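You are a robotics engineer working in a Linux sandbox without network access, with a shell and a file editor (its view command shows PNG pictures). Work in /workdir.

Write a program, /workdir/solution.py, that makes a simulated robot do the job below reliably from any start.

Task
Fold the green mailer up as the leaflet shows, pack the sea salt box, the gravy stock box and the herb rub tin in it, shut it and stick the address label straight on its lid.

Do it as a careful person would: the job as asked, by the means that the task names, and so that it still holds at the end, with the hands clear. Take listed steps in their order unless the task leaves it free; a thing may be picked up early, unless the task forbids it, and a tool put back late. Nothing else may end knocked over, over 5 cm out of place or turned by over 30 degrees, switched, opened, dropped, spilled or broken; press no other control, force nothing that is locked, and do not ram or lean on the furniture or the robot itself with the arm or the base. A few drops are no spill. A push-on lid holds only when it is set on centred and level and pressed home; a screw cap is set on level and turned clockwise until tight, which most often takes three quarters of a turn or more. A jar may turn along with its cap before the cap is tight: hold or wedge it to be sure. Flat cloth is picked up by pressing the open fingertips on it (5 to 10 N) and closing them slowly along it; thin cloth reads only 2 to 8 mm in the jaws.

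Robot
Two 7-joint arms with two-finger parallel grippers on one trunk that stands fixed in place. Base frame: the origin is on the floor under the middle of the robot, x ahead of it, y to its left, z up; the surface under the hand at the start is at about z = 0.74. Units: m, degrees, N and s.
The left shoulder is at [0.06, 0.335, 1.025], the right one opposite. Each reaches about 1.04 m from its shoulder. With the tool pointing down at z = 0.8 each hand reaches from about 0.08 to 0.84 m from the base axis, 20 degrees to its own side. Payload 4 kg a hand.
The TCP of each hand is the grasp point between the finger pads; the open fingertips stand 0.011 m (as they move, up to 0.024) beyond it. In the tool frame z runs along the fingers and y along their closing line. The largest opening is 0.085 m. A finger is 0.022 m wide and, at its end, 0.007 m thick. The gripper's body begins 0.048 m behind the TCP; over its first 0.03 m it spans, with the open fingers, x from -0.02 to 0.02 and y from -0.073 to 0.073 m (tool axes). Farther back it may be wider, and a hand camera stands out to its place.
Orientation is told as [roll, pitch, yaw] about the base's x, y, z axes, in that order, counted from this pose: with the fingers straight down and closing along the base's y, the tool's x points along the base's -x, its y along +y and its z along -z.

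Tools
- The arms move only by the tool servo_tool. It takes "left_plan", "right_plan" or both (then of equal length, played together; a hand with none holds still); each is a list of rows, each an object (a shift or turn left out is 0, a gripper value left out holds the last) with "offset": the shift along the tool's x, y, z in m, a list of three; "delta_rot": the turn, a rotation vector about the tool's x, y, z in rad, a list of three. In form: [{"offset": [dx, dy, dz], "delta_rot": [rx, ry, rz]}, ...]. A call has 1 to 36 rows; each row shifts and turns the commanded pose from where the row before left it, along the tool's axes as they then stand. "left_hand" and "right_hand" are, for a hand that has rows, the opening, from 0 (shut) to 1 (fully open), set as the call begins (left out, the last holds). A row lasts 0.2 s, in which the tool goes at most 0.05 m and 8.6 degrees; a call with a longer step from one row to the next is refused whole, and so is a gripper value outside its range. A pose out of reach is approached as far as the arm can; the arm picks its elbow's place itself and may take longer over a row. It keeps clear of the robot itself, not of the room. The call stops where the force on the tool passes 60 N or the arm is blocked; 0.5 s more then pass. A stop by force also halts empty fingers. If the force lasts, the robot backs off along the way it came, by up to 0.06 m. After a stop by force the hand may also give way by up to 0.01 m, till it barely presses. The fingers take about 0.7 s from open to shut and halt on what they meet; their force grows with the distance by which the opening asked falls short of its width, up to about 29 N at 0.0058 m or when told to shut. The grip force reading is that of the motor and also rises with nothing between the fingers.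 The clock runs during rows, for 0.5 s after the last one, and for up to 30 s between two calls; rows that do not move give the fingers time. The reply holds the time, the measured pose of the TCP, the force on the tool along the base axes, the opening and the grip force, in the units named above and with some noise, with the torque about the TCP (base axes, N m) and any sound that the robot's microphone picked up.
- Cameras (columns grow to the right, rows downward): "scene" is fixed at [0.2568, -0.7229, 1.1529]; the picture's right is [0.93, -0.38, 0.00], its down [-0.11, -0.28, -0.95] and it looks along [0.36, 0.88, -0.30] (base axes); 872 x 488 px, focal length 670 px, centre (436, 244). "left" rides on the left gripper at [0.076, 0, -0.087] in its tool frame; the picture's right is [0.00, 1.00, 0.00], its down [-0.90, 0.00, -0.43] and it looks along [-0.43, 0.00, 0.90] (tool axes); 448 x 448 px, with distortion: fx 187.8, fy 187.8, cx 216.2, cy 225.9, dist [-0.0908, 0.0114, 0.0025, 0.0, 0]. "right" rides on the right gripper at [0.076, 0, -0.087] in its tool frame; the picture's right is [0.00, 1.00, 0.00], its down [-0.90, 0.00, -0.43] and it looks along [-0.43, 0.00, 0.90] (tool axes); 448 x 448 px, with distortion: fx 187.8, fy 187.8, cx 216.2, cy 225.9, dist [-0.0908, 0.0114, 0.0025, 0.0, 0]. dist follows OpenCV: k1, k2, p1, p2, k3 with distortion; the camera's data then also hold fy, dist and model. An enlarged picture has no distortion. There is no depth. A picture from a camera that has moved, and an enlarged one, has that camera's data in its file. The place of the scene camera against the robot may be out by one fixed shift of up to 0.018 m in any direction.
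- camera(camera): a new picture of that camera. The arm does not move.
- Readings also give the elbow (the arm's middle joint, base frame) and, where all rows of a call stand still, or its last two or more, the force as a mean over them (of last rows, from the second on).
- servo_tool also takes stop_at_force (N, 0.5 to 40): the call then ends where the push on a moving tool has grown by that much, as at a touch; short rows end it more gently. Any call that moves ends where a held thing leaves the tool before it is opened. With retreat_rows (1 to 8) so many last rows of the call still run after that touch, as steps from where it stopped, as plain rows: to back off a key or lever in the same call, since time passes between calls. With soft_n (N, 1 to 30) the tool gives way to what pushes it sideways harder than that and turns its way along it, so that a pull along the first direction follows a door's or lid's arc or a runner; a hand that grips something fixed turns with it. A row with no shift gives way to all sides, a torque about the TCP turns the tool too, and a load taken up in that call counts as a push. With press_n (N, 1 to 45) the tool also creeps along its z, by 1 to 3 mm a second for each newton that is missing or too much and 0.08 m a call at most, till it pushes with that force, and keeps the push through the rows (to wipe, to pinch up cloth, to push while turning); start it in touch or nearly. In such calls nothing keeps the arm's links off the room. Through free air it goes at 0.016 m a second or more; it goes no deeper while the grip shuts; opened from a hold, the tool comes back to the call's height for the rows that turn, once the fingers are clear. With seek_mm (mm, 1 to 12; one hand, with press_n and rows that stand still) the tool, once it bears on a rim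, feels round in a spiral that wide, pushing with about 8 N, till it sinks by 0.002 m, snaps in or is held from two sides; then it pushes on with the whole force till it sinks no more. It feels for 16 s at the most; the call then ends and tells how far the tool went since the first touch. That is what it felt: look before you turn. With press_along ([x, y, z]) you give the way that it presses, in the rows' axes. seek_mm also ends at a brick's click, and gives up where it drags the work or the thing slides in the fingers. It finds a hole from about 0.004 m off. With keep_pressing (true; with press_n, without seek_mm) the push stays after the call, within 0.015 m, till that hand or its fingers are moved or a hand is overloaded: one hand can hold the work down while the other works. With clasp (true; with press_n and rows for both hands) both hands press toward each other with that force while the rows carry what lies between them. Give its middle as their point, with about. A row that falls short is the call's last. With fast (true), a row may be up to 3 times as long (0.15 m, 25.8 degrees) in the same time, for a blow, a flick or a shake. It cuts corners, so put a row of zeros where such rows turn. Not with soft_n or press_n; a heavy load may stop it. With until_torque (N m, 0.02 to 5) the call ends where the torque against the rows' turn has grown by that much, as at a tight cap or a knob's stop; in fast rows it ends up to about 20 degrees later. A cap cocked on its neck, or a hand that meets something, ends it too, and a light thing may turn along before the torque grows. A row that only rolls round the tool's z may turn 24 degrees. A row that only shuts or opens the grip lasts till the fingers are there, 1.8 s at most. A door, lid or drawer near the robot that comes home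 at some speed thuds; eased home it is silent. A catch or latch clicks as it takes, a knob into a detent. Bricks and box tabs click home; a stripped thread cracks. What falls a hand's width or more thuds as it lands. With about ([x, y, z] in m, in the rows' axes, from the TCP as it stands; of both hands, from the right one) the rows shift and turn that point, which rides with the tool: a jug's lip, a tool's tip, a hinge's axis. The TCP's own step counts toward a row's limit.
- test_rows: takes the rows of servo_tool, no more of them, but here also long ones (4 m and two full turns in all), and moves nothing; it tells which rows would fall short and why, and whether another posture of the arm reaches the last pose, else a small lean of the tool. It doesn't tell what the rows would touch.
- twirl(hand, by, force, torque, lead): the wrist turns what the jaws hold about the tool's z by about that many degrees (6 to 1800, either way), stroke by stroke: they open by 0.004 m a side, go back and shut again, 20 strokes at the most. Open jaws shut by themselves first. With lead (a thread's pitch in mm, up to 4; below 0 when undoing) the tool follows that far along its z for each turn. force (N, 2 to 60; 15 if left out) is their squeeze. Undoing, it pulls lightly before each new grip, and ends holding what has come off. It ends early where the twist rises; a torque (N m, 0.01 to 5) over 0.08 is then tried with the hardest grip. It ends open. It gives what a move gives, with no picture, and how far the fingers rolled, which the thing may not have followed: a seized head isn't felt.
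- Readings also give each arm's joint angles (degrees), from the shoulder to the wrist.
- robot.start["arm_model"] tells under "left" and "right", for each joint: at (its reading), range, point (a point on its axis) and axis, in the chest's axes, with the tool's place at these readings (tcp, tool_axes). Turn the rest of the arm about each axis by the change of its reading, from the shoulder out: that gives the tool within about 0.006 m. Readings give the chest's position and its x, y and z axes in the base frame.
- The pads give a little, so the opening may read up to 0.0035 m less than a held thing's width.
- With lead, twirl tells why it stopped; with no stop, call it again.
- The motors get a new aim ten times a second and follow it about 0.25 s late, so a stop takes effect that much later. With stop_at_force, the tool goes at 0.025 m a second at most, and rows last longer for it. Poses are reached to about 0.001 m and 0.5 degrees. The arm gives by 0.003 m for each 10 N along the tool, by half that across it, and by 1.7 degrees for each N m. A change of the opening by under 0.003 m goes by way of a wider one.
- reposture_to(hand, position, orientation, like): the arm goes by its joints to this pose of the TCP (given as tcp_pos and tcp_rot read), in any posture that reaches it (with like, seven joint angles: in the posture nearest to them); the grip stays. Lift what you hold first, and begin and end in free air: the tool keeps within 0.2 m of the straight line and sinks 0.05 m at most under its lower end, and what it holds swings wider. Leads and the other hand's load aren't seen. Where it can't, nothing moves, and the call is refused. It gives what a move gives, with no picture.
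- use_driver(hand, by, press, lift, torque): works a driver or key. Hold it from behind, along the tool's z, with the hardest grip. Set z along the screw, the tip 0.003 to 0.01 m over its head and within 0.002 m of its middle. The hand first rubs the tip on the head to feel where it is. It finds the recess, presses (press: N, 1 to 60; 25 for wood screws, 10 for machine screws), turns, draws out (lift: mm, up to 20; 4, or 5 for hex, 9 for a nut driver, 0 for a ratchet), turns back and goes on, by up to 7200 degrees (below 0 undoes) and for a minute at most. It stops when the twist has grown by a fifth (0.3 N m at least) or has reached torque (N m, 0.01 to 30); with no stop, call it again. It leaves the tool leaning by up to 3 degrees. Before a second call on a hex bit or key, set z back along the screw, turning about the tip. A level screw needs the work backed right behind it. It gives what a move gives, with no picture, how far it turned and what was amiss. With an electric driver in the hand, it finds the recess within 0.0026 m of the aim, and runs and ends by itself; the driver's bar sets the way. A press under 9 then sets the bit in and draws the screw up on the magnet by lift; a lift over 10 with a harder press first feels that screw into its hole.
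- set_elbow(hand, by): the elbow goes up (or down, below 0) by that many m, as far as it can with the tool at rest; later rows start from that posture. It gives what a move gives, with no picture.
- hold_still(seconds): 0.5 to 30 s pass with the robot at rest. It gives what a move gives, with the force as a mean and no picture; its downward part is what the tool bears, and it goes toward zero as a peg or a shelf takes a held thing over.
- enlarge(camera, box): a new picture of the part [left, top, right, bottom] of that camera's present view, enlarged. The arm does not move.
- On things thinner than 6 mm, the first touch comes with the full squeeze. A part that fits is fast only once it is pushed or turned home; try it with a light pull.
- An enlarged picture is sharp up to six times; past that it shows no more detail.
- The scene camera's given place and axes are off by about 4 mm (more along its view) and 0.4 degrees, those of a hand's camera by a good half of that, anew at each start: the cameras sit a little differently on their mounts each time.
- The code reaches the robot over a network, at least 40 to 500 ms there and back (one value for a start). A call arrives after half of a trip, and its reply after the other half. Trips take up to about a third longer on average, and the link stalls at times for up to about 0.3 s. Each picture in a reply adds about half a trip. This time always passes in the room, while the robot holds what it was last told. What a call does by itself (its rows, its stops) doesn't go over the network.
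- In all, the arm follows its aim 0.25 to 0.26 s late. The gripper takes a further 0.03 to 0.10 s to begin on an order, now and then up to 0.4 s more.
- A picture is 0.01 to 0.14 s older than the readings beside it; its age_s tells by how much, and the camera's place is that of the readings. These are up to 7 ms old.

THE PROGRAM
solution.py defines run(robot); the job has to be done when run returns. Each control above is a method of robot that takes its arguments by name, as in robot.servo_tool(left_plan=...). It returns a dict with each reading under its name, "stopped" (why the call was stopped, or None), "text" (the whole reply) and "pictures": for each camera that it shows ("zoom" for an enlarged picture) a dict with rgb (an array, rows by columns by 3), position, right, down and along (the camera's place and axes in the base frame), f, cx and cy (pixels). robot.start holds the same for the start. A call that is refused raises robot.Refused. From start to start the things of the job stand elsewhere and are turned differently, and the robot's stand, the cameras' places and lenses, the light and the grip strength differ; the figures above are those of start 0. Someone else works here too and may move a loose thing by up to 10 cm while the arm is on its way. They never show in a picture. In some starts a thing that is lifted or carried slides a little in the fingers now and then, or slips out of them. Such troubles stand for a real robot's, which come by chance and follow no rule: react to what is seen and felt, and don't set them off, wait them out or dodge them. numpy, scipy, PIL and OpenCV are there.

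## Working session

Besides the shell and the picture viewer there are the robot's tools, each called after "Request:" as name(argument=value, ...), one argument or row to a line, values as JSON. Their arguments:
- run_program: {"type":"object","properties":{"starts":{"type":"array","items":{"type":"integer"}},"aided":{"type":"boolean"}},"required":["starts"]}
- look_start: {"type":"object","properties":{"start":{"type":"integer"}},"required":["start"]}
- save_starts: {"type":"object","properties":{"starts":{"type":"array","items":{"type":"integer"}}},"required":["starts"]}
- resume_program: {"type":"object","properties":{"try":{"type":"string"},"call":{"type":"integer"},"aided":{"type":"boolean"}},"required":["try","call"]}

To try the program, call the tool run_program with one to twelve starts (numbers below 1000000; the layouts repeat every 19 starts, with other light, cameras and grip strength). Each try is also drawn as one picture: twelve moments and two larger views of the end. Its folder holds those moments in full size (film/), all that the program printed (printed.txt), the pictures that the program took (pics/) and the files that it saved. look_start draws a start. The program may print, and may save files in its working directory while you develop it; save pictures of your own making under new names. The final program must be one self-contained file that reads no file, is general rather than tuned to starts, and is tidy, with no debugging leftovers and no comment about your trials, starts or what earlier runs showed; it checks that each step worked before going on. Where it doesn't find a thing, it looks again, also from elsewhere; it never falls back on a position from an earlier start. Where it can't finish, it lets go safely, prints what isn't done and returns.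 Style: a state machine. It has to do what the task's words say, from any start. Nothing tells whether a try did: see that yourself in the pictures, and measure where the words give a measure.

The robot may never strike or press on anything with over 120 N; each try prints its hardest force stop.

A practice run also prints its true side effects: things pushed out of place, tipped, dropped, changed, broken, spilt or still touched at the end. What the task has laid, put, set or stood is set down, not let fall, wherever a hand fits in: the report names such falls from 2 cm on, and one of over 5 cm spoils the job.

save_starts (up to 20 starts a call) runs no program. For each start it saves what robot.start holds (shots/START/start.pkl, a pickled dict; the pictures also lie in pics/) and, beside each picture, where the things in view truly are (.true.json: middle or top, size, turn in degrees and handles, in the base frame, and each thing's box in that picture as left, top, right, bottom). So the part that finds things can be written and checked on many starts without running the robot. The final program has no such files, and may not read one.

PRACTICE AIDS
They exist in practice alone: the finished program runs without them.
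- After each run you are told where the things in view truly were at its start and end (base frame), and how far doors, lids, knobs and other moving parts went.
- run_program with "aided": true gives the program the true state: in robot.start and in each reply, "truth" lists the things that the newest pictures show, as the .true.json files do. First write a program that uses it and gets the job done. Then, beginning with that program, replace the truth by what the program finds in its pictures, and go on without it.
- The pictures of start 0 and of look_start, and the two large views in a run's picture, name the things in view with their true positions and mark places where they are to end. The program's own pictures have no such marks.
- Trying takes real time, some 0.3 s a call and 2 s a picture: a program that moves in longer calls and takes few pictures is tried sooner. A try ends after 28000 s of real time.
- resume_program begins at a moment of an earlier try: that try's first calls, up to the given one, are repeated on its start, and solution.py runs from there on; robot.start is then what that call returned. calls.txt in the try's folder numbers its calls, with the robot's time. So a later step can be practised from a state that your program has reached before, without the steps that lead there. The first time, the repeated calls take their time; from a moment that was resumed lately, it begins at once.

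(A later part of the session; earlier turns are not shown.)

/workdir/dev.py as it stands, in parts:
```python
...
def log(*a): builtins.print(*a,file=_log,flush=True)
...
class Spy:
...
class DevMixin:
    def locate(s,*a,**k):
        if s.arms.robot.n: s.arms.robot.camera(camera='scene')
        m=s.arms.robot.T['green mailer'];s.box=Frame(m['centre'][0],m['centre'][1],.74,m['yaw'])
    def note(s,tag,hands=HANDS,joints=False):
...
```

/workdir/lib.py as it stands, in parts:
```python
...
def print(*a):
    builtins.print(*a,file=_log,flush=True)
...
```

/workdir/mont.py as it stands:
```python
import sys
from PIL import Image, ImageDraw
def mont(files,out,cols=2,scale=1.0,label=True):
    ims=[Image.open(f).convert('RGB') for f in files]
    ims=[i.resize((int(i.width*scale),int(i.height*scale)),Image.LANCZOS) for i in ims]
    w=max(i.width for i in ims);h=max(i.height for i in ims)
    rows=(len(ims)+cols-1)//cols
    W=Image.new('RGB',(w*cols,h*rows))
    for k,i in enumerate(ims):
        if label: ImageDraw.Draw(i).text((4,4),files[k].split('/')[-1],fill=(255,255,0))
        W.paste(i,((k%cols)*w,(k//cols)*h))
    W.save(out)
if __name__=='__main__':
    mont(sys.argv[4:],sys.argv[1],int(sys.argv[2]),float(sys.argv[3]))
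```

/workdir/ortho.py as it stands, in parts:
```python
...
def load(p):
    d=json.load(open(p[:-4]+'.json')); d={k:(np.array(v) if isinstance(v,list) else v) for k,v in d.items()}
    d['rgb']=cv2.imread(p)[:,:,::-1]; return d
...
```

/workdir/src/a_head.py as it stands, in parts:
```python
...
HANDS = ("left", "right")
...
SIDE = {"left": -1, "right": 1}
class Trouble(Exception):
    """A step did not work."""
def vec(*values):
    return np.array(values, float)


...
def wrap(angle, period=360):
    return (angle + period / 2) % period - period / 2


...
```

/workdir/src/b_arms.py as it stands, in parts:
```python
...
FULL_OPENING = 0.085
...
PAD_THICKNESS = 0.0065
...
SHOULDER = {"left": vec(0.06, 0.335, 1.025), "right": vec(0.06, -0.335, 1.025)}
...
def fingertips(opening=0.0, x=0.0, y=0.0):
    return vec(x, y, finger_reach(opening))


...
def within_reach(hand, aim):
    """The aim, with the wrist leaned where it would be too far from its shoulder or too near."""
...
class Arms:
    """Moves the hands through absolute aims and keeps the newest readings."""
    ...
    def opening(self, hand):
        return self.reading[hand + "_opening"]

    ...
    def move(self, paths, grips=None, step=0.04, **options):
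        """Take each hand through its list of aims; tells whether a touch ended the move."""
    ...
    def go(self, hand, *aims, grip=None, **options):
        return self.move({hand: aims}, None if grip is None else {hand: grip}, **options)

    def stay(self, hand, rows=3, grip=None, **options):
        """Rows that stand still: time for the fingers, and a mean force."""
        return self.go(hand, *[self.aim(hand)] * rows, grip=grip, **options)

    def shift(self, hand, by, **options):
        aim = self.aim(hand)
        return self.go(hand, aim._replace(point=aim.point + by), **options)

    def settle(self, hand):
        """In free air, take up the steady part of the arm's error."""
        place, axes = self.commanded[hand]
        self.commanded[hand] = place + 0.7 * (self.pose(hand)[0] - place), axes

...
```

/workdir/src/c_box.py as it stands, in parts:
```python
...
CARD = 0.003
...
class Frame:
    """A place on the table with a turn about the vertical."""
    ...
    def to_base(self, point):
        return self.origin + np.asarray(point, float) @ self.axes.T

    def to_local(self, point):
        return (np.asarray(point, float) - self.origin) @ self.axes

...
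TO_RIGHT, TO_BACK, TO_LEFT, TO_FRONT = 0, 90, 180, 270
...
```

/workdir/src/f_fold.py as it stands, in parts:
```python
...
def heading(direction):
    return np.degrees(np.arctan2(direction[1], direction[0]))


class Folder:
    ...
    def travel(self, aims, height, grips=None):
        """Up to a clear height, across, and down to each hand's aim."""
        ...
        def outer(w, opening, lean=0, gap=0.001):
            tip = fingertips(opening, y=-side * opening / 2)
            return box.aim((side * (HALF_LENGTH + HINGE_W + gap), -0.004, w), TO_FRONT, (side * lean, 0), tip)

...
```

```bash
cd /workdir && cat src/f_fold.py dev.py exp.py build.py last.sh
```

```text
# ---------------------------------------------------------------------------- folding

class Crease:
    """A crease of the floor: where a point of the panel beyond it is when that is folded up."""

    def __init__(self, u, v):
        self.middle = vec(u, v, HINGE_W)
        self.outward = vec(np.sign(u), np.sign(v), 0)

    def swing(self, point, angle):
        """Where a point of the flat card goes."""
        axis = np.cross(self.outward, vec(0, 0, 1))
        return self.middle + turn(axis, angle) @ (vec(*point) - self.middle)

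    def angle_of(self, point):
        """The fold at which the panel's outer face passes through a point."""
        out, up = (point - self.middle) @ self.outward, point[2] - HINGE_W
        return np.degrees(np.arctan2(up, out) + np.arcsin(HINGE_W / np.hypot(out, up)))


BACK, FRONT = Crease(0, HALF_WIDTH), Crease(0, -HALF_WIDTH)
WING_EDGE = vec(0.089, 0.240, 0), vec(0.153, 0.219, 0)


def heading(direction):
    return np.degrees(np.arctan2(direction[1], direction[0]))


class Folder:
    def __init__(self, arms):
        self.arms = arms

    def travel(self, aims, height, grips=None):
        """Up to a clear height, across, and down to each hand's aim."""
        paths = {}
        for hand, aim in aims.items():
            now = self.arms.aim(hand, aim.tip)
            top = self.box.origin[2] + height
            paths[hand] = [now._replace(point=vec(*now.point[:2], max(top, now.point[2]))),
                           aim._replace(point=vec(*aim.point[:2], max(top, aim.point[2]))), aim]
        if grips:
            self.arms.move({hand: path[:1] for hand, path in paths.items()},
                           {hand: self.arms.opening(hand) + 0.003 for hand in paths})
            paths = {hand: path[1:] for hand, path in paths.items()}
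        self.arms.move(paths, grips)
        for hand in aims:
            self.arms.settle(hand)

    def pin(self, hand, u, v, camera, lean, height, force=22, opening=0.06):
        """Hold the flat card down with the fingertips."""
        arms = self.arms
        aim = self.box.aim((u, v, CARD + 0.006), camera, lean)
        up = pose_of(aim)[1][2]
        lowest = vec(-PAD_HALF_WIDTH * np.sign(up[0].round(3)), -(opening / 2 + PAD_THICKNESS) * np.sign(up[1].round(3)), 0)
        self.travel({hand: aim._replace(tip=fingertips(opening) + lowest)}, height, {hand: opening})
        arms.shift(hand, vec(0, 0, -0.012), step=0.005)
        for _ in range(3):
            missing = force - arms.force(hand)[2]
            if missing < 3:
                return
            arms.shift(hand, vec(0, 0, -missing / 3000), step=0.005)
        raise Trouble("the card could not be held down")

    def catch_edge(self, hand, crease, first, second, tilt, height):
        """Raise a flat edge a little by friction, then dip both fingers in behind it.

        `first` and `second` are the fingers' places on the edge. Returns the hand's aim as a
        function of the fold, the squeeze on the edge, the lean and the lag of the second finger.
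        """
        span = np.linalg.norm(second - first)
        along = (second - first) / span
        normal = np.cross(vec(0, 0, 1), along)
        order = np.sign(normal @ crease.outward)
        normal *= order
        opening = span - PAD_THICKNESS
        dip = span * sin(tilt)

        def at(angle, squeeze, lean, lag, depth=dip, finger=0):
            tip = fingertips(opening, -PAD_HALF_WIDTH, order * (finger - 0.5) * span) - vec(0, 0, depth)
            point = crease.swing((first, second)[finger] - normal * squeeze, angle) - vec(0, 0, 0.0005)
            return self.box.aim(point, heading(normal) + order * np.degrees(lag / span), along[:2] * lean, tip)

        def push():
            return self.arms.force(hand) @ self.box.axes @ normal

        arms = self.arms
        low = np.degrees((dip + 0.007) / ((second - crease.middle) @ crease.outward))
        self.travel({hand: at(0, -0.008, -1, 0.004, -0.005)}, height, {hand: opening})
        for force in (5.5, 7, 8):
            squeeze = 0.004
            arms.go(hand, at(0, -0.007, -1, 0.004, 0.0017), at(0, squeeze, -1, 0.004, 0.0017),
                    *[at(0, squeeze, -1, 0.004, 0.0003)] * 4, step=0.004)
            for _ in range(4):
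                self.note(f"pushed {squeeze:.4f}")
                if push() > force - 1 or squeeze > 0.013:
                    break
                squeeze += min(0.004, (force - push()) / 1400)
                arms.go(hand, *[at(0, squeeze, -1, 0.004, 0.0003)] * 4)
            arms.go(hand, at(low, squeeze, -1, 0.004, 0), at(low, squeeze, tilt, 0.004, 0),
                    at(low + 1, squeeze, tilt, -0.004, finger=1), at(low + 1, squeeze, 0, -0.005, finger=1),
                    *[at(low + 2, squeeze, 0, 0)] * 4, step=0.008)
            self.note("handed")
            if push() > 1.5:
                return at, squeeze
            arms.go(hand, at(low + 2, -0.01, 0, 0), at(0, -0.01, -1, 0.004, -0.005), step=0.015, grip=opening)
        raise Trouble("the card's edge could not be caught")

    def lift_back(self):
        """Crease the back wall: catch the far edge of the right wing and swing it upright."""
        arms = self.arms
        near, far = WING_EDGE
        at, squeeze = self.catch_edge("right", BACK, near + 0.15 * (far - near), near + 0.6 * (far - near), 25, 0.06)

        def rising(a, squeeze):
            return at(a, squeeze, np.interp(a, [15, 45], [0, 25]), np.interp(a, [10, 20], [0, 0.003]))

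        arms.go("right", *[rising(a, np.interp(a, [25, 60], [squeeze, 0.002])) for a in sweep(12, 96, 4)], step=0.015)
        self.note("raised")
        arms.go("right", *[rising(a, -0.001) for a in sweep(96, 32, 8)], step=0.025, grip=arms.opening("right") + 0.003)

    def before_front(self, a, radius, depth, lean):
        point = FRONT.swing((0.055, -HALF_WIDTH - radius, 0), a)
        return self.box.aim(point, TO_FRONT, (15, -lean), fingertips(0, -PAD_HALF_WIDTH) - vec(0, 0, depth))

    def behind_back(self, a, u, radius, lean):
        point = BACK.swing((u, HALF_WIDTH + radius, 0), a)
        return self.box.aim(point, TO_BACK, (lean, 0), fingertips(0, -PAD_HALF_WIDTH))

    def go_round(self, hand, v, camera, grip=0.0):
        """Take a hand round its own side of the mailer, to the front or to the back."""
        box, side = self.box, SIDE[hand]
        now = self.arms.aim(hand, fingertips())
        u0, v0, w0 = box.to_local(now.point)
        out = now._replace(point=box.to_base((max(0.23, side * u0) * side, v0, max(w0, 0.11))))
        self.arms.go(hand, now._replace(point=box.to_base((u0, v0, max(w0, 0.05)))), out,
                     box.aim((side * 0.23, v, 0.11), camera), grip=grip)

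    def lift_front(self):
        """Crease the front wall, whose edge stands out over the table's."""
        arms, at = self.arms, self.before_front
        self.go_round("right", -0.12, TO_FRONT)
        self.travel({"right": at(0, WALL + 0.008, 0.012, 20)}, 0.05)
        arms.go("right", at(0, WALL - 0.004, 0.012, 20), step=0.004)
        arms.go("right", *[at(a, WALL - np.interp(a, [15, 40], [0.004, 0.001]), 0.012, 20) for a in sweep(5, 75, 5)], step=0.008)
        self.note("raised")
        arms.go("right", *[at(a, WALL + 0.002, 0.012, 20) for a in sweep(75, 22, 10)], step=0.015)

    def set_front(self):
        at = self.before_front
        self.arms.go("right", *[at(a, WALL, 0.012, np.interp(a, [40, 100], [20, 5])) for a in sweep(22, 90, 6)], step=0.015)
        self.overfold("right", FRONT, lambda a: at(a, 0.064, 0, 5), 92)
        self.arms.shift("right", self.box.axes @ vec(0, -0.07, 0.02), step=0.02)
        self.note("set")

    def set_back(self):
        arms, box = self.arms, self.box
        self.go_round("right", 0.2, TO_BACK)
        tip = fingertips(0, -PAD_HALF_WIDTH) - vec(0, 0, 0.018)

        def on_wing(a, clear=0.0):
            return box.aim(BACK.swing((0.106, 0.234 + clear, 0), a), TO_BACK - 18, (27, -6), tip)

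        arms.go("right", on_wing(22, 0.03), on_wing(25, 0.004), *[on_wing(a, -0.001) for a in sweep(30, 92, 5)], step=0.02)
        at = self.behind_back
        arms.go("right", at(97, 0.09, 0.155, 20), at(106, 0.05, 0.15, 10), at(112, 0.02, 0.11, 0), at(116, 0.02, 0.065, 0), step=0.02)
        self.overfold("right", BACK, lambda a: at(a, 0.02, 0.065, 0), 116)
        arms.shift("right", box.axes @ vec(0.02, 0.14, 0.01), step=0.02)
        self.note("set")

    def overfold(self, hand, crease, behind, start, goal=155):
        """Press a wall far past upright, so that it springs back to about upright, and let it up."""
        arms = self.arms
        asked = start
        for _ in range(8):
            reached = crease.angle_of(self.box.to_local(arms.tip(hand, behind(asked).tip)))
            if reached > goal - 1 or np.linalg.norm(arms.force(hand)) > 27:
                break
            last, asked = asked, goal if asked < goal else asked + min(goal + 2 - reached, 6)
            arms.go(hand, *[behind(a) for a in sweep(last, asked, 4)[1:]], step=0.01)
        arms.stay(hand, 10)
        self.note("dwelt", [hand])
        arms.go(hand, *[behind(a) for a in sweep(asked, 108, 8)], step=0.015)

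    def raise_walls(self):
        self.pin("left", -0.05, -0.028, TO_LEFT, (-20, 0), 0.1, opening=0.04)
        self.lift_back()
        self.pin("left", -0.05, 0.005, TO_LEFT, (-20, 0), 0.02, opening=0.04)
        self.locate()
        self.lift_front()
        self.pin("left", -0.218, 0, TO_LEFT, (-25, 0), 0.1, force=26, opening=0.075)
        self.locate()
        self.set_front()
        self.locate()
        self.set_back()

    def fold_ear(self, hand, end):
        """Push an ear in, low down, till it nearly lies on its wall; `end` is 1 at the back, -1 in front."""
        box, side = self.box, SIDE[hand]
        radius = 0.046 if end > 0 else 0.042

        def at(a, radius=radius, w=0.016):
            normal = vec(sin(a), cos(a))
            gap = HINGE_W + np.abs(normal) @ (0.0045, PAD_HALF_WIDTH)
            u, v = vec(EAR_HINGE, HALF_WIDTH + 0.002) + radius * vec(cos(a), -sin(a)) + gap * normal
            return box.aim((side * u, end * v, w), TO_FRONT, (side * 48, end * np.interp(a, [-30, 0, 90, 170], [10, 0, 0, -16])))

        start = at(-45)
        self.arms.go(hand, start._replace(point=start.point + box.axes @ vec(side * 0.06, 0, 0.07)),
                     start._replace(point=start.point + box.axes @ vec(side * 0.03, 0, 0.01)), start)
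        self.arms.go(hand, *[at(a) for a in sweep(-45, 170, 12)], step=0.012)
        self.note("pushed", [hand])
        self.arms.go(hand, *[at(a) for a in sweep(170, 80, 15)], step=0.015)
        self.arms.shift(hand, box.axes @ vec(side * 0.08, 0, 0.05))
        self.note("folded", [hand])

    def lift_side(self, hand):
        """Crease a side wall: catch its free edge and swing it up against the ears."""
        arms, side = self.arms, SIDE[hand]
        crease, end = Crease(side * HALF_LENGTH, 0), HALF_LENGTH + WALL + WALL_TOP + INNER_WALL
        at, squeeze = self.catch_edge(hand, crease, vec(side * end, 0, 0), vec(side * (end + TAB), -0.031, 0), 25, 0.06)
        arms.go(hand, *[at(a, np.interp(a, [20, 55, 100], [squeeze, 0.003, 0.006]), 0, 0) for a in sweep(12, 100, 4)], step=0.015)
        self.note("raised", [hand])

        def on_top(a, radius, lean):
            """The fingers on the inner wall, which is bent over the top crease by that angle."""
            u, w = vec(HALF_LENGTH, WALL + HINGE_W) + radius * vec(-sin(a), cos(a)) + HINGE_W * vec(cos(a), sin(a))
            return self.box.aim((side * u, -0.015, w), OUTWARD[hand], (side * lean, 0), fingertips(arms.opening(hand), -PAD_HALF_WIDTH))

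        arms.go(hand, on_top(8, 0.06, 15), *[on_top(a, np.interp(a, [20, 50], [0.05, 0.042]), 30) for a in sweep(20, 115, 12)], step=0.012)
        self.note("creased", [hand])
        arms.go(hand, on_top(80, 0.05, 30), on_top(45, 0.06, 30), on_top(0, 0.065, 30), on_top(-45, 0.09, 20), on_top(-65, 0.13, 10),
                grip=arms.opening(hand) + 0.003, step=0.025)
        self.note("released", [hand])

    def straighten_back(self, hand):
        """Nudge the back wall upright by the lid's wing, so that its ears lie level."""
        arms, box, side = self.arms, self.box, SIDE[hand]

        def at(a, u=0.115):
            return box.aim(BACK.swing((side * u, HALF_WIDTH + 0.15, 0), a), OUTWARD[hand], (side * 20, 25), fingertips(0, y=side * PAD_THICKNESS))

        arms.go(hand, box.aim((side * 0.23, 0, 0.12), OUTWARD[hand], (side * 20, 0)), at(60, 0.23), at(60), grip=0)
        arms.go(hand, *[at(a) for a in sweep(60, 95, 5)], step=0.015)
        self.note("back", [hand])
        arms.go(hand, at(70), at(65, 0.23), box.aim((side * 0.26, 0, 0.1), OUTWARD[hand]))

    def roll_side(self, hand):
        """Roll the inner wall over the ears with one finger while the other keeps the outer wall up."""
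        arms, box, side = self.arms, self.box, SIDE[hand]

        def outer(w, opening, lean=0, gap=0.001):
            tip = fingertips(opening, y=-side * opening / 2)
            return box.aim((side * (HALF_LENGTH + HINGE_W + gap), -0.004, w), TO_FRONT, (side * lean, 0), tip)

        arms.go(hand, outer(0.1, 0.055, 20, 0.15), outer(0.066, 0.055, 40, 0.1), grip=0.055)
        arms.go(hand, outer(0.062, 0.055, 40, 0.05), outer(0.06, 0.055, 40), step=0.012)
        self.note("up", [hand])
        for w, opening, lean in ((0.056, 0.055, 22), (0.05, 0.045, 10), (0.044, 0.035, 0), (0.028, 0.026, 0)):
            arms.go(hand, *[outer(w, opening, lean)] * 2, grip=opening, step=0.006)
            self.note(f"{w}", [hand])
        arms.sounds.clear()
        arms.go(hand, *[outer(0.027, 0.015, gap=0)] * 6, grip=0.0)
        self.note("squeezed", [hand])
        if not 0.007 < arms.opening(hand) < 0.021:
            raise Trouble("the inner wall did not roll in")
        for lean in (0, -9, 10, -10, 12, -12):
            arms.go(hand, *[outer(0.028, arms.opening(hand), lean, 0)] * 3)
            self.note(f"rock{lean}", [hand])
            if arms.sounds.count("click") >= 2:
                break
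        arms.go(hand, *[outer(0.028, 0.01, gap=0)] * 2)
        arms.stay(hand, 3, grip=0.03)
        arms.shift(hand, vec(0, 0, 0.07))
        self.note("done", [hand])

    def withdraw(self, hand):
        """Take a hand up and out to its own side of the mailer."""
        now = self.arms.aim(hand, fingertips())
        u, v, w = self.box.to_local(now.point)
        w = max(w, 0.11)
        self.arms.go(hand, now._replace(point=self.box.to_base((u, v, w))),
                     now._replace(point=self.box.to_base((SIDE[hand] * max(0.24, abs(u)), v, w))),
                     self.box.aim((SIDE[hand] * 0.24, -0.02, 0.11), TO_FRONT), grip=self.arms.opening(hand) + 0.003)

    def hold_front(self, hand):
        """Pinch the front wall, bring it upright and bear down on it."""
        arms, box = self.arms, self.box

        def at(v, w):
            return box.aim((SIDE[hand] * 0.052, v, w), OUTWARD[hand])

        arms.go(hand, box.aim((SIDE[hand] * 0.22, -0.07, 0.11), OUTWARD[hand]), at(-0.071, 0.1), grip=0.05)
        arms.settle(hand)
        arms.go(hand, at(-0.07, 0.05), at(-HALF_WIDTH, 0.047), step=0.015)
        arms.stay(hand, 3, grip=0.0)
        arms.shift(hand, vec(0, 0, -0.007), step=0.004)
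        self.note("holding")

    def fold_ears(self, hand):
        self.go_round(hand, 0.12, TO_FRONT)
        self.fold_ear(hand, 1)
        self.fold_ear(hand, -1)
# ---- dev shim
import builtins,time
np.set_printoptions(precision=4,suppress=True,linewidth=220)
_log=open('log.txt','w')
def log(*a): builtins.print(*a,file=_log,flush=True)
SHORT={'back wall':'B','front wall':'F','lid':'L','tuck flap':'T','left back ear':'lbe','left front ear':'lfe','right back ear':'rbe','right front ear':'rfe','left outer wall':'lo','left wall top':'lt','left inner wall':'li','right outer wall':'ro','right wall top':'rt','right inner wall':'ri','left lid wing':'lw','right lid wing':'rw'}
LOOK=True
class Spy:
    def __init__(s,robot): s.r=robot;s.start=robot.start;s.Refused=robot.Refused;s.T={};s.fresh=set();s.n=0;s.see(robot.start);s.sc=(robot.start.get('pictures') or {}).get('scene')
    def see(s,r):
        if r.get('truth'): s.fresh=set()
        for t in r.get('truth') or []:
            n=t['name'].replace('green mailer ','');s.T[n]=t;s.fresh.add(n)
    def __getattr__(s,name):
        def f(**kw):
            r=getattr(s.r,name)(**kw);s.see(r);s.n+=1
            if name not in('camera','enlarge'):
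                extra=[l for l in r['text'].split('\n') if not l.startswith(('clock','left_','right_','chest','left joints allow','right joints allow','truth')) and 'as much as was asked' not in l]
                if extra: log('   >>',s.n,' | '.join(extra)[:260])
            return r
        return f
class DevMixin:
    def locate(s,*a,**k):
        if s.arms.robot.n: s.arms.robot.camera(camera='scene')
        m=s.arms.robot.T['green mailer'];s.box=Frame(m['centre'][0],m['centre'][1],.74,m['yaw'])
    def note(s,tag,hands=HANDS,joints=False):
        sp=s.arms.robot
        if LOOK: sp.camera(camera='scene')
        m=sp.T.get('green mailer');out=[f"{tag} #{sp.n} t{s.arms.reading['clock']:.0f}"]
        for h in hands:
            out.append(f"{h[0]}{(s.box.to_local(s.arms.tip(h))*1e3).round().astype(int).tolist()} F{(s.arms.force(h)@s.box.axes).round(1).tolist()} o{s.arms.opening(h)*1e3:.0f}".replace(', ',','))
            if joints: out.append(str(np.round(s.arms.reading[h+'_joint angles']).astype(int).tolist()).replace(' ',''))
        if m: out.append(f"box{(s.box.to_local(m['centre'])*1e3).round().astype(int).tolist()} y{m['yaw']-s.box.yaw:.0f} t{m['tilt']}".replace(', ',','))
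        out.append(' '.join(f"{v}{'=' if k in sp.fresh else '~'}{sp.T[k]['now']:.0f}" for k,v in SHORT.items() if k in sp.T and abs(sp.T[k]['now'])>1.5))
        log(*out)
    def snap(s,P=(0,0,.06),size=.25):
        sp=s.arms.robot
        if sp.sc is None: sp.sc=sp.camera(camera='scene')['pictures']['scene']
        c=sp.sc;d=s.box.to_base(P)-c['position'];z=d@c['along'];u=c['f']*(d@c['right'])/z+c['cx'];v=c['f']*(d@c['down'])/z+c['cy'];w=size*c['f']/z;h=w*488/872
        sp.enlarge(camera='scene',box=[int(max(0,u-w)),int(max(0,v-h)),int(min(872,u+w)),int(min(488,v+h))])
class D(DevMixin,Folder): pass
def run(robot):
    d=D(Arms(Spy(robot)));a=d.arms;sp=a.robot;sp.camera(camera='scene');d.locate()
    try:
        d.hold_front('right');d.locate()
        d.fold_ears('left');d.locate();d.straighten_back('left');d.locate();d.lift_side('left');d.locate();d.roll_side('left');d.snap(size=.17)
        a.stay('right',2,grip=.03);d.withdraw('right');d.withdraw('left');d.locate();d.hold_front('left');d.locate()
        d.lift_side('right');d.locate();d.roll_side('right');a.stay('left',2,grip=.03);d.withdraw('right');d.withdraw('left');d.snap(size=.17);d.note('end')
    except Trouble as e: log('TROUBLE',e);d.snap();d.note('end',joints=True)
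#!/usr/bin/env python3
import sys,glob
s=''.join(open(f).read() for f in sorted(glob.glob('/workdir/src/*.py')))
if sys.argv[1]!='final': s+=open('/workdir/dev.py').read()+open('/workdir/'+(sys.argv[2] if len(sys.argv)>2 else 'exp.py')).read()
compile(s,'s','exec');open('/workdir/solution.py','w').write(s.rstrip()+'\n')
#!/bin/bash
# usage: last.sh cols scale [n] [pattern] -> prints log, montage m0.png of pictures of last run
d=$(ls -d runs/* | tail -1); echo $d; grep -v '^pose' $d/log.txt | cut -c1-330; rm -f m0.png
f=$(ls $d/pics/*.png | grep -v '/000_' | grep -E "${4:-zoom}" | tail -${3:-100})
[ -n "$f" ] && python3 mont.py m0.png ${1:-2} ${2:-1} $f
date +%T
```

```bash
cd /workdir && ls runs/042_start4 runs/042_start4/film && tail -5 runs/042_start4/calls.txt && python3 -c "
import json
for t in json.load(open('shots/4/pics/000_scene.true.json')) if isinstance(json.load(open('shots/4/pics/000_scene.true.json')),list) else json.load(open('shots/4/pics/000_scene.true.json')).items(): print(t)
"; ls shots/4 shots/4/pics
```

```text
runs/042_start4:
calls.txt
film
film.png
log.txt
pics
printed.txt
solution.py

runs/042_start4/film:
00_148s.png
01_157s.png
02_184s.png
03_199s.png
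04_218s.png
05_232s.png
06_239s.png
07_276s.png
08_293s.png
09_307s.png
10_319s.png
11_328s.png
188 321.0 s servo_tool
189 323.0 s servo_tool
190 327.4 s servo_tool
191 327.5 s enlarge
192 327.6 s camera
('time_s', 0.0)
('things', [{'name': 'green mailer', 'centre': [0.52, 0.013, 0.741], 'size': [0.196, 0.118, 0.003], 'yaw': -88.0, 'tilt': 0, 'foot_top_z': [0.74, 0.743], 'box': [429, 261, 545, 328]}, {'name': 'sea salt box', 'centre': [0.458, 0.334, 0.749], 'size': [0.07, 0.046, 0.018], 'yaw': -66.0, 'tilt': 0, 'foot_top_z': [0.74, 0.758], 'box': [394, 383, 442, 436]}, {'name': 'green mailer inside', 'top': [0.524, 0.013, 0.743], 'size': [0.152, 0.091], 'yaw': -88.0}, {'name': 'gravy stock box', 'centre': [0.584, 0.317, 0.748], 'size': [0.075, 0.04, 0.017], 'yaw': -162.0, 'tilt': 0, 'foot_top_z': [0.74, 0.757], 'box': [305, 353, 373, 388]}, {'name': 'herb rub tin', 'centre': [0.677, 0.42, 0.749], 'size': [0.052, 0.052, 0.018], 'yaw': -176.0, 'tilt': 0, 'foot_top_z': [0.74, 0.758], 'box': [200, 372, 247, 410]}, {'name': 'address label', 'centre': [0.627, -0.317, 0.815], 'size': [0.092, 0.092, 0.0], 'yaw': -104.0, 'tilt': 0, 'foot_top_z': [0.814, 0.816], 'box': [482, 176, 543, 195]}, {'name': 'green mailer right wall top', 'centre': [0.527, -0.162, 0.741], 'moves': 'turns', 'axis': [-1.0, -0.04, 0.0], 'pivot': [0.527, -0.158, 0.741], 'now': 0.0, 'shut_open': [90.0, 0.0], 'box': [498, 246, 557, 259]}, {'name': 'green mailer right outer wall', 'centre': [0.526, -0.122, 0.741], 'moves': 'turns', 'axis': [-1.0, -0.04, 0.0], 'pivot': [0.524, -0.085, 0.741], 'now': -0.0, 'shut_open': [90.0, 0.0], 'box': [481, 247, 558, 275]}, {'name': 'green mailer right inner wall', 'centre': [0.529, -0.201, 0.741], 'handles': [[0.53, -0.229, 0.741]], 'moves': 'turns', 'axis': [-1.0, -0.04, 0.0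], 'pivot': [0.528, -0.165, 0.741], 'now': 0.0, 'shut_open': [90.0, 0.0], 'box': [500, 234, 567, 257]}, {'name': 'green mailer right front ear', 'centre': [0.431, -0.112, 0.741], 'handles': [[0.436, -0.133, 0.741]], 'moves': 'turns', 'axis': [-1.0, -0.04, 0.0], 'pivot': [0.428, -0.086, 0.741], 'now': -0.0, 'shut_open': [90.0, 0.0], 'box': [546, 264, 589, 284]}, {'name': 'green mailer right back ear', 'centre': [0.619, -0.104, 0.741], 'handles': [[0.616, -0.125, 0.741]], 'moves': 'turns', 'axis': [-1.0, -0.04, 0.0], 'pivot': [0.62, -0.078, 0.741], 'now': 0.0, 'shut_open': [90.0, 0.0], 'box': [445, 246, 489, 262]}, {'name': 'label feeder', 'centre': [0.663, -0.326, 0.777], 'size': [0.12, 0.118, 0.075], 'yaw': -104.0, 'tilt': 0, 'foot_top_z': [0.74, 0.815], 'box': [459, 171, 535, 227]}, {'name': 'green mailer front wall', 'centre': [0.425, 0.009, 0.741], 'moves': 'turns', 'axis': [-0.04, 1.0, 0.0], 'pivot': [0.461, 0.01, 0.741], 'now': -0.0, 'shut_open': [90.0, 0.0], 'box': [502, 275, 586, 339]}, {'name': 'green mailer back wall', 'centre': [0.616, 0.017, 0.741], 'moves': 'turns', 'axis': [0.04, -1.0, 0.0], 'pivot': [0.579, 0.015, 0.741], 'now': -0.0, 'shut_open': [90.0, 0.0], 'box': [388, 255, 479, 308]}, {'name': 'green mailer right lid wing', 'centre': [0.714, -0.093, 0.741], 'handles': [[0.726, -0.122, 0.741]], 'moves': 'turns', 'axis': [-1.0, -0.04, 0.0], 'pivot': [0.711, -0.066, 0.741], 'now': 0.0, 'shut_open': [90.0, 0.0], 'box': [391, 236, 442, 256]}, {'name': 'green mailer left inner wall', 'centre': [0.511, 0.227, 0.741], 'handles': [[0.51, 0.255, 0.741]], 'moves': 'turns', 'axis': [1.0, 0.04, 0.0], 'pivot': [0.512, 0.191, 0.741], 'now': 0.0, 'shut_open': [90.0, 0.0], 'box': [378, 333, 477, 382]}])
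shots/4:
pics
start.pkl

shots/4/pics:
000_left.json
000_left.png
000_left.true.json
000_right.json
000_right.png
000_right.true.json
000_scene.json
000_scene.png
000_scene.true.json
```

View /workdir/runs/042_start4/film/11_328s.png

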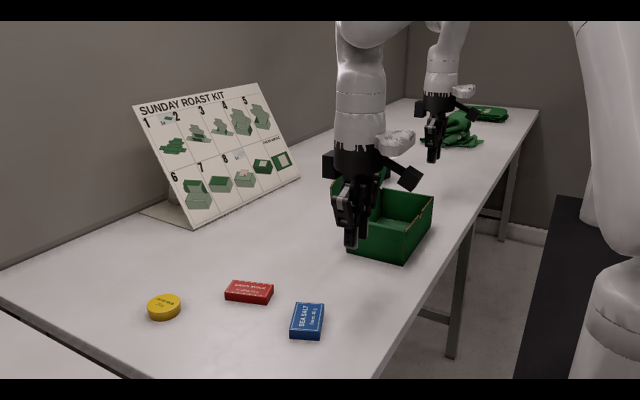

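```bash
cd /workdir && cat runs/042_start4/log.txt | tail -30
```

```text
raised #36 t214 l[-87,-17,135] F[-1.9,0.4,-0.5] o25 box[2,0,2] y0 t0 B~87 F=90 lbe=90 lfe=90 rbe=85 rfe=86 lo=90 lt=12 li=10
creased #38 t218 l[-66,-17,58] F[2.7,0.8,4.7] o25 box[2,0,1] y0 t0 B=85 F=90 lbe=90 lfe=90 rbe=85 rfe=86 lo=90 lt=95 li=54
released #40 t221 l[-226,-16,130] F[0.2,1.0,0.0] o28 box[0,0,1] y0 t0 B=85 F=90 lbe~90 lfe~89 rbe=85 rfe=86 lo~90 lt=49 li=25
up #44 t228 l[-80,-4,79] F[-1.4,-0.4,1.1] o55 box[0,0,2] y0 t0 B~85 F=90 lbe=89 lfe=89 rbe=85 rfe=86 lo=88 lt=49 li=25
0.056 #46 t229 l[-75,-5,68] F[-0.6,-0.1,0.5] o55 box[0,0,1] y0 t0 B=84 F=90 lbe=89 lfe=89 rbe=85 rfe=86 lo=88 lt=63 li=29
0.05 #48 t231 l[-78,-5,55] F[-0.6,-0.8,0.7] o45 box[0,0,1] y0 t0 B=84 F=90 lbe=89 lfe=90 rbe=85 rfe=86 lo=89 lt=79 li=38
0.044 #50 t232 l[-82,-5,47] F[0.6,0.2,1.9] o36 box[0,0,1] y0 t0 B=84 F=90 lbe=90 lfe=90 rbe=85 rfe=86 lo=90 lt=88 li=49
0.028 #52 t234 l[-87,-5,30] F[1.4,0.5,1.5] o26 box[0,-1,1] y0 t0 B=84 F=90 lbe=90 lfe=90 rbe=85 rfe=86 lo=90 lt=92 li=68
squeezed #54 t236 l[-95,-4,31] F[-2.2,-1.3,7.0] o9 box[0,-1,1] y0 t0 B=84 F=90 lbe=90 lfe=90 rbe=85 rfe=86 lo=90 lt=70 li=110
rock0 #56 t237 l[-95,-4,31] F[2.4,-1.4,2.8] o9 box[0,-1,1] y0 t0 B=84 F=90 lbe=90 lfe=90 rbe=85 rfe=86 lo=90 lt=70 li=110
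   >> 57 heard: click, click
rock-9 #58 t238 l[-96,-3,32] F[-4.9,-1.5,5.6] o13 box[0,0,2] y0 t1 B=84 F=90 lbe=90 lfe=90 rbe=85 rfe=86 lo=90 lt=82 li=98
done #62 t243 l[-94,-3,101] F[0.2,-0.2,0.5] o30 box[0,-1,2] y0 t0 B~84 F=90 lbe=90 lfe=90 rbe=85 rfe=86 lo=90 lt=72 li=107
holding #73 t265 l[-52,-59,46] F[-4.1,-3.6,18.6] o3 r[245,-18,111] F[0.0,0.4,0.5] o33 box[0,0,1] y0 t0 B=84 F=90 lbe=90 lfe=90 rbe~85 rfe~86 lo=90 lt=72 li=107
pushed 0.0040 #78 t276 l[-52,-58,46] F[-1.9,-2.5,16.4] o3 r[264,-11,0] F[5.5,-0.7,2.7] o25 box[1,0,2] y0 t0 B=84 F=91 lbe=90 lfe=90 rbe~85 rfe~86 lo=90 lt=72 li=107
handed #80 t281 l[-52,-58,46] F[-3.6,-1.0,12.5] o3 r[259,-14,10] F[3.5,-0.0,0.7] o25 box[0,1,2] y1 t0 B=84 F=91 lbe=90 lfe=90 rbe~85 rfe~86 lo=90 lt=72 li=107 ro=4 rt=6 ri=6
raised #82 t286 r[87,-14,131] F[0.4,-0.7,0.4] o25 box[0,1,2] y0 t0 B~84 F=91 lbe=90 lfe=90 rbe~85 rfe=90 lo=90 lt=72 li=107 ro=90 rt=13 ri=12
creased #84 t290 r[68,-14,58] F[-2.9,0.4,7.7] o25 box[0,1,1] y0 t0 B~84 F=90 lbe~90 lfe=90 rbe=90 rfe=90 lo=90 lt=72 li=107 ro=90 rt=94 ri=56
released #86 t293 r[229,-12,126] F[-1.0,0.6,-0.4] o28 box[1,1,2] y0 t0 B=85 F=90 lbe=90 lfe=90 rbe~90 rfe~90 lo=90 lt=72 li=107 ro~90 rt=48 ri=26
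up #91 t304 r[81,-4,78] F[0.2,-0.5,-0.6] o55 box[0,1,2] y0 t0 B~85 F=90 lbe~90 lfe=90 rbe=89 rfe=89 lo=90 lt=72 li=107 ro=87 rt=49 ri=26
0.056 #93 t306 r[76,-3,65] F[1.4,0.6,1.5] o55 box[0,1,2] y0 t0 B~85 F=90 lbe~90 lfe=90 rbe=89 rfe=89 lo=90 lt=72 li=107 ro=87 rt=65 ri=32
0.05 #95 t307 r[80,-3,53] F[-0.1,-0.7,0.9] o45 box[0,1,2] y0 t0 B~85 F=90 lbe~90 lfe=90 rbe=89 rfe=89 lo=90 lt=72 li=107 ro=87 rt=81 ri=38
0.044 #97 t309 r[84,-2,44] F[-0.0,1.5,0.7] o35 box[0,1,2] y0 t0 B~85 F=90 lbe~90 lfe=90 rbe=89 rfe=90 lo=90 lt=72 li=107 ro=89 rt=93 ri=47
0.028 #99 t310 r[89,-3,28] F[-0.5,0.6,0.9] o27 box[0,1,1] y0 t0 B~85 F=90 lbe=90 lfe=90 rbe=90 rfe=90 lo=90 lt=72 li=107 ro=89 rt=94 ri=67
squeezed #101 t312 r[96,-3,30] F[2.4,-2.7,5.6] o9 box[1,1,1] y0 t0 B~85 F=90 lbe=90 lfe=90 rbe=90 rfe=90 lo=90 lt=72 li=107 ro=90 rt=69 ri=111
rock0 #103 t313 r[96,-3,30] F[-1.2,-0.9,6.7] o9 box[1,1,1] y0 t0 B~85 F=90 lbe=90 lfe=90 rbe=90 rfe=90 lo=90 lt=72 li=107 ro=90 rt=69 ri=111
   >> 104 heard: click, click
rock-9 #105 t315 r[97,-2,29] F[2.5,-1.2,6.1] o13 box[0,1,2] y0 t0 B~85 F=90 lbe=90 lfe=90 rbe=90 rfe=90 lo=90 lt=72 li=107 ro=90 rt=83 ri=98
done #109 t319 r[95,-4,99] F[1.0,-0.5,-0.4] o30 box[1,1,2] y0 t0 B~85 F=90 lbe~90 lfe=90 rbe=90 rfe=90 lo=90 lt=72 li=107 ro=90 rt=81 ri=98
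end #114 t327 l[-238,-19,110] F[0.5,-0.9,-0.2] o33 r[242,-17,112] F[-0.3,-0.1,0.0] o33 box[1,1,1] y0 t0 B~85 F~90 lbe~90 lfe=90 rbe~90 rfe=90 lo=90 lt=72 li=107 ro=90 rt=81 ri=98
```

```bash
cd /workdir && python3 - <<'E'
s=open('src/f_fold.py').read()
s=s.replace('''            if arms.sounds.count("click") >= 2:
                break
        arms.go(hand, *[outer(0.028, 0.01, gap=0)] * 2)
        arms.stay(hand, 3, grip=0.03)
        arms.shift(hand, vec(0, 0, 0.07))
''','''            if arms.sounds.count("click") >= 2:
                break
        arms.stay(hand, 3, grip=0.03)
        arms.go(hand, outer(0.035, 0.03, gap=0.008), outer(0.1, 0.03, gap=0.008))
''')
open('src/f_fold.py','w').write(s)
E
cat > src/g_pack.py <<'E'


# ---------------------------------------------------------------------------- packing

# `place` is where it is set down in the mailer, `push_to` the u to which it is then slid, `hold_at`
# how far in front of its middle the fingers take it and `lean` how far the wrist leans forward.
Good = namedtuple("Good", "name length width height place push_to hold_at lean")
GOODS = (Good("sea salt box", 0.070, 0.046, 0.018, (-0.016, 0.004), -0.054, 0.0, 0),
         Good("herb rub tin", 0.052, 0.052, 0.018, (0.018, 0.022), 0.051, 0.0, 11),
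         Good("gravy stock box", 0.075, 0.040, 0.017, (0.002, 0.004), None, 0.015, 0))
GRIP_HEIGHT = 0.008


class Packer(Folder):
    def grasp_for(self, good, seen):
        """The frame of the thing, with v away from the hand's camera, and the lean of the wrist."""
        toward = heading(SHOULDER["left"] - seen.origin)
        cameras = [toward] if good.length == good.width else [seen.yaw, seen.yaw + 180]
        for lean in range(good.lean, 23, 2):
            for camera in sorted(cameras, key=lambda c: abs(wrap(c - 150))):
                frame = Frame(*seen.origin, camera - TO_FRONT)
                aim = frame.aim((0, -good.hold_at, GRIP_HEIGHT), TO_FRONT, (0, -lean))
                if np.allclose(within_reach("left", aim).lean, aim.lean, atol=2):
                    return frame, lean
        raise Trouble(f"the {good.name} is out of reach")

    def pick(self, good):
        arms = self.arms
        frame, lean = self.grasp_for(good, self.sight(good))
        tip = fingertips(good.width)

        def at(w):
            return frame.aim((0, -good.hold_at, w), TO_FRONT, (0, -lean), tip)

        self.travel({"left": at(0.04)}, 0.12, {"left": min(FULL_OPENING, good.width + 0.028)})
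        arms.go("left", at(GRIP_HEIGHT), step=0.015)
        arms.stay("left", 3, grip=0.0)
        self.note("gripped", ["left"])
        arms.go("left", at(0.04), at(0.12))
        if abs(arms.opening("left") - good.width) > 0.006:
            raise Trouble(f"the {good.name} is not in the hand")
        return lean

    def put_in(self, good, lean):
        arms, box = self.arms, self.box
        u, v = good.place
        tip = fingertips(good.width)

        def at(w, v=v):
            return box.aim((u, v - good.hold_at, w + CARD + GRIP_HEIGHT), TO_FRONT, (0, -lean), tip)

        arms.go("left", at(0.11, -0.02)._replace(point=box.to_base((-0.17, -0.03, 0.12))), at(0.11, -0.02), at(0.075, 0))
        arms.settle("left")
        arms.go("left", at(0.012), step=0.02)
        self.note("low", ["left"])
        touched = arms.go("left", at(-0.005), step=0.003, stop_at_force=2.5)
        self.note(f"down {touched}", ["left"])
        arms.stay("left", 3, grip=good.width + 0.007)
        arms.go("left", at(0.03), step=0.015)
        if good.push_to is not None:
            side = np.sign(good.push_to)

            def behind(u, w, clear=0.0):
                return box.aim((u - side * (good.width / 2 + PAD_THICKNESS + clear), v, w), TO_FRONT, (side * -4, -lean))

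            arms.go("left", behind(u, 0.04, 0.008), behind(u, 0.04, 0.008), behind(u, 0.04, 0.008), grip=0.0, step=0.015)
            arms.go("left", behind(u, 0.016, 0.006), behind(good.push_to, 0.016), step=0.008)
            self.note("pushed", ["left"])
            arms.go("left", behind(good.push_to, 0.03, 0.008))
        arms.go("left", at(0.06, 0), at(0.11, -0.02), at(0.11, -0.02)._replace(point=box.to_base((-0.17, -0.03, 0.12))))
E
python3 - <<'E'
s=open('/workdir/dev.py').read()
s=s.replace("    def snap(s","""    def sight(s,good):
        t=s.arms.robot.T[good.name];return Frame(t['centre'][0],t['centre'][1],.74,t['yaw'])
    def goods(s):
        s.arms.robot.camera(camera='left')
        for g in GOODS:
            t=s.arms.robot.T[g.name];log('  ',g.name,g.name in s.arms.robot.fresh,(s.box.to_local(t['centre'])*1e3).round().tolist(),round(t['yaw']-s.box.yaw),t['tilt'])
    def snap(s""")
open('/workdir/dev.py','w').write(s)
E
cat > exp.py <<'E'
class D(DevMixin,Packer): pass
def run(robot):
    d=D(Arms(Spy(robot)));a=d.arms;sp=a.robot;sp.camera(camera='scene');d.locate()
    try:
        b=d.box
        a.move({h:[b.aim((SIDE[h]*.094,0,.1),TO_FRONT,(SIDE[h]*20,0))] for h in HANDS},{h:0 for h in HANDS})
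        a.move({h:[b.aim((SIDE[h]*.094,0,.074),TO_FRONT,(SIDE[h]*20,0))]*3 for h in HANDS},step=.006)
        d.note('pressed')
        a.move({h:[b.aim((SIDE[h]*.094,0,.1),TO_FRONT,(SIDE[h]*20,0)),b.aim((SIDE[h]*.24,-.02,.12),TO_FRONT)] for h in HANDS})
        d.note('released');d.locate()
        for g in GOODS:
            lean=d.pick(g);a.stay('left',4);d.note('held',['left'])
            d.put_in(g,lean);d.locate()
        a.go('left',d.box.aim((0,-.02,.12),TO_FRONT));d.goods()
        a.go('left',d.box.aim((-.24,-.02,.12),TO_FRONT));d.note('end')
    except Trouble as e: log('TROUBLE',e);d.snap();d.note('end',joints=True)
E
./build.py dev
```

```text
(no output)
```

Request:
resume_program(
  try="runs/042_start4",
  call=190,
  aided=true,
)

```text
start 4: the program ran to its end; ended at 418 s after 72 calls; force stops 0; side effects: none; picture: runs/043_start4/film.png
truly, at the start (base frame, m): green mailer middle [0.52, 0.013, 0.741], turned -88.0 degrees; sea salt box middle [0.458, 0.334, 0.749], turned -66.0 degrees; green mailer inside top [0.524, 0.013, 0.743], turned -88.0 degrees; gravy stock box middle [0.584, 0.317, 0.748], turned -162.0 degrees; herb rub tin middle [0.677, 0.42, 0.749], turned -176.0 degrees; address label middle [0.627, -0.317, 0.815], turned -104.0 degrees; green mailer right wall top middle [0.527, -0.162, 0.741], turned to 0.0 degrees (shut 90.0, open 0.0); green mailer right outer wall middle [0.526, -0.122, 0.741], turned to -0.0 degrees (shut 90.0, open 0.0); green mailer right inner wall middle [0.529, -0.201, 0.741], turned to 0.0 degrees (shut 90.0, open 0.0); green mailer right front ear middle [0.431, -0.112, 0.741], turned to -0.0 degrees (shut 90.0, open 0.0); green mailer right back ear middle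 [0.619, -0.104, 0.741], turned to 0.0 degrees (shut 90.0, open 0.0); label feeder middle [0.663, -0.326, 0.777], turned -104.0 degrees; green mailer front wall middle [0.425, 0.009, 0.741], turned to -0.0 degrees (shut 90.0, open 0.0); green mailer back wall middle [0.616, 0.017, 0.741], turned to -0.0 degrees (shut 90.0, open 0.0); green mailer right lid wing middle [0.714, -0.093, 0.741], turned to 0.0 degrees (shut 90.0, open 0.0); green mailer left inner wall middle [0.511, 0.227, 0.741], turned to 0.0 degrees (shut 90.0, open 0.0)
truly, at the end (base frame, m): green mailer middle [0.453, -0.003, 0.741], turned -88.0 degrees; sea salt box middle [0.455, 0.054, 0.752], turned 0.0 degrees; green mailer inside top [0.457, -0.002, 0.743], turned -88.0 degrees; gravy stock box middle [0.456, -0.006, 0.751], turned -178.0 degrees; herb rub tin middle [0.476, -0.052, 0.752], turned 175.0 degrees; address label middle [0.627, -0.317, 0.815], turned -104.0 degrees; green mailer left lid wing middle [0.518, 0.114, 0.871], turned to 1.1 degrees (shut 90.0, open 0.0); green mailer right lid wing middle [0.526, -0.114, 0.871], turned to 0.1 degrees (shut 90.0, open 0.0); green mailer left wall top middle [0.449, 0.093, 0.816], turned to 72.5 degrees (shut 90.0, open 0.0); green mailer right wall top middle [0.456, -0.098, 0.815], turned to 80.8 degrees (shut 90.0, open 0.0); green mailer left outer wall middle [0.449, 0.096, 0.778], turned to 89.8 degrees (shut 90.0, open 0.0); green mailer right outer wall middle [0.456, -0.101, 0.778], turned to 89.7 degrees (shut 90.0, open 0.0); green mailer left inner wall middle [0.45, 0.089, 0.781], turned to 106.7 degrees (shut 90.0, open 0.0); green mailer right inner wall middle [0.456, -0.094, 0.78], turned to 98.5 degrees (shut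 90.0, open 0.0); green mailer left back ear middle [0.485, 0.094, 0.779], turned to 89.5 degrees (shut 90.0, open 0.0); green mailer right back ear middle [0.492, -0.096, 0.779], turned to 89.5 degrees (shut 90.0, open 0.0)
truly, parts that move: green mailer right wall top turns from 90 (shut) to 0 (open) degrees: 0 at the start, 0 to 94.2 on the way, 80.8 at the end; green mailer right outer wall turns from 90 (shut) to 0 (open) degrees: -0 at the start, -0 to 90.4 on the way, 89.7 at the end; green mailer right inner wall turns from 90 (shut) to 0 (open) degrees: 0 at the start, 0 to 110.8 on the way, 98.5 at the end; green mailer right front ear turns from 90 (shut) to 0 (open) degrees: -0 at the start, -0 to 90 on the way, 89.5 at the end; green mailer right back ear turns from 90 (shut) to 0 (open) degrees: 0 at the start, 0 to 90 on the way, 89.5 at the end; green mailer front wall turns from 90 (shut) to 0 (open) degrees: -0 at the start, -0 to 90.8 on the way, 90.1 at the end; green mailer back wall turns from 90 (shut) to 0 (open) degrees: -0 at the start, -0 to 92.3 on the way, 85 at the end; green mailer right lid wing turns from 90 (shut) to 0 (open) degrees: 0 at the start, 0 to 0.1 on the way, 0.1 at the end
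```

```bash
cd /workdir && ./last.sh 1 1 1 left
```

```text
runs/043_start4
pressed #5 t331 l[-96,1,77] F[-0.9,0.7,4.3] o0 r[94,0,76] F[0.7,0.1,9.7] o0 box[0,0,1] y0 t0 lbe=90 lfe=90 rbe=90 rfe=90 lo=90 lt=72 li=107 ro=90 rt=81 ri=98
released #7 t333 l[-239,-17,120] F[0.2,0.3,0.3] o0 r[239,-24,119] F[0.2,0.4,-0.7] o0 box[0,0,1] y0 t0 lbe=90 lfe=90 rbe~90 rfe=90 lo=90 lt=72 li=107 ro=90 rt=81 ri=98
gripped #13 t340 l[-336,15,9] F[-0.4,-0.3,-0.3] o46 box[0,0,1] y0 t0 lbe=90 lfe~90 rbe=90 rfe=90 lo=90 lt=72 li=107 ro=90 rt=81 ri=98
held #16 t343 l[-334,16,121] F[0.2,-0.7,-0.7] o46 box[0,0,1] y0 t0 lbe~90 lfe~90 rbe=90 rfe=90 lo=90 lt=72 li~107 ro=90 rt=81 ri=98
low #19 t348 l[-19,2,24] F[-0.9,0.3,-0.2] o46 box[0,0,1] y0 t0 B=85 F=90 lbe=90 lfe=90 rbe~90 rfe~90 lo=90 lt=72 li=107 ro=90 rt=81 ri=98
down True #22 t351 l[-16,3,11] F[-0.6,0.7,0.1] o46 box[0,0,1] y0 t0 B=85 F=90 lbe=90 lfe=90 rbe=90 rfe=90 lo=90 lt=72 li=107 ro=90 rt~81 ri=98
pushed #27 t358 l[-23,4,16] F[-0.8,-0.5,-0.5] o0 box[0,0,1] y0 t0 B=85 F=90 lbe=90 lfe=90 rbe=90 rfe~90 lo=90 lt=72 li=107 ro=90 rt~81 ri=98
gripped #35 t369 l[-415,240,8] F[-0.6,0.4,-0.2] o52 box[0,0,1] y0 t0 B~85 F=90 lbe~90 lfe~90 rbe=90 rfe=90 lo~90 lt~72 li~107 ro=90 rt=81 ri=98
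held #38 t372 l[-413,242,119] F[-0.3,-0.2,-0.2] o52 box[0,0,1] y0 t0 B~85 F=90 lbe~90 lfe~90 rbe=90 rfe=90 lo~90 lt~72 li~107 ro=90 rt=81 ri=98
low #41 t378 l[19,23,25] F[-0.6,0.1,-0.8] o52 box[0,0,1] y0 t0 B=85 F=90 lbe=90 lfe~90 rbe=90 rfe=90 lo=90 lt~72 li=107 ro=90 rt=81 ri=98
down True #43 t380 l[19,22,10] F[-0.6,-0.5,0.2] o52 box[0,0,1] y0 t0 B=85 F=90 lbe=90 lfe~90 rbe=90 rfe=90 lo=90 lt~72 li=107 ro=90 rt=81 ri=98
pushed #48 t387 l[19,24,18] F[-0.0,-0.4,-0.4] o0 box[0,0,1] y0 t0 B=85 F=90 lbe=90 lfe~90 rbe=90 rfe=90 lo=90 lt~72 li=107 ro=90 rt=81 ri=98
gripped #56 t397 l[-310,129,7] F[-0.2,0.5,-0.5] o40 box[0,0,1] y0 t0 B~85 F~90 lbe=90 lfe~90 rbe=90 rfe=90 lo=90 lt~72 li=107 ro=90 rt=81 ri=98
held #59 t400 l[-310,131,119] F[-0.2,0.4,-0.2] o40 box[0,0,1] y0 t0 B~85 F~90 lbe=90 lfe~90 rbe=90 rfe=90 lo~90 lt=72 li~107 ro=90 rt=81 ri=98
low #62 t405 l[3,-11,23] F[0.4,0.6,-0.9] o40 box[0,0,1] y0 t0 B=85 F=90 lbe~90 lfe=90 rbe=90 rfe=90 lo=90 lt=72 li=107 ro=90 rt=81 ri=98
down True #64 t407 l[3,-11,10] F[-0.1,-0.4,1.3] o40 box[0,0,1] y0 t0 B=85 F=90 lbe~90 lfe=90 rbe=90 rfe=90 lo=90 lt=72 li=107 ro=90 rt=81 ri=98
   sea salt box True [-57.0, 4.0, 12.0] 88 0
   herb rub tin True [50.0, 21.0, 12.0] 263 0
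   gravy stock box True [3.0, 3.0, 11.0] -90 0
end #72 t418 l[-239,-20,123] F[-0.6,0.5,-1.0] o47 r[239,-20,119] F[0.3,0.1,-0.2] o0 box[0,0,1] y0 t0 B~85 F~90 lbe~90 lfe=90 rbe~90 rfe=90 lo=90 lt=72 li=107 ro=90 rt=81 ri=98
19:03:23
```

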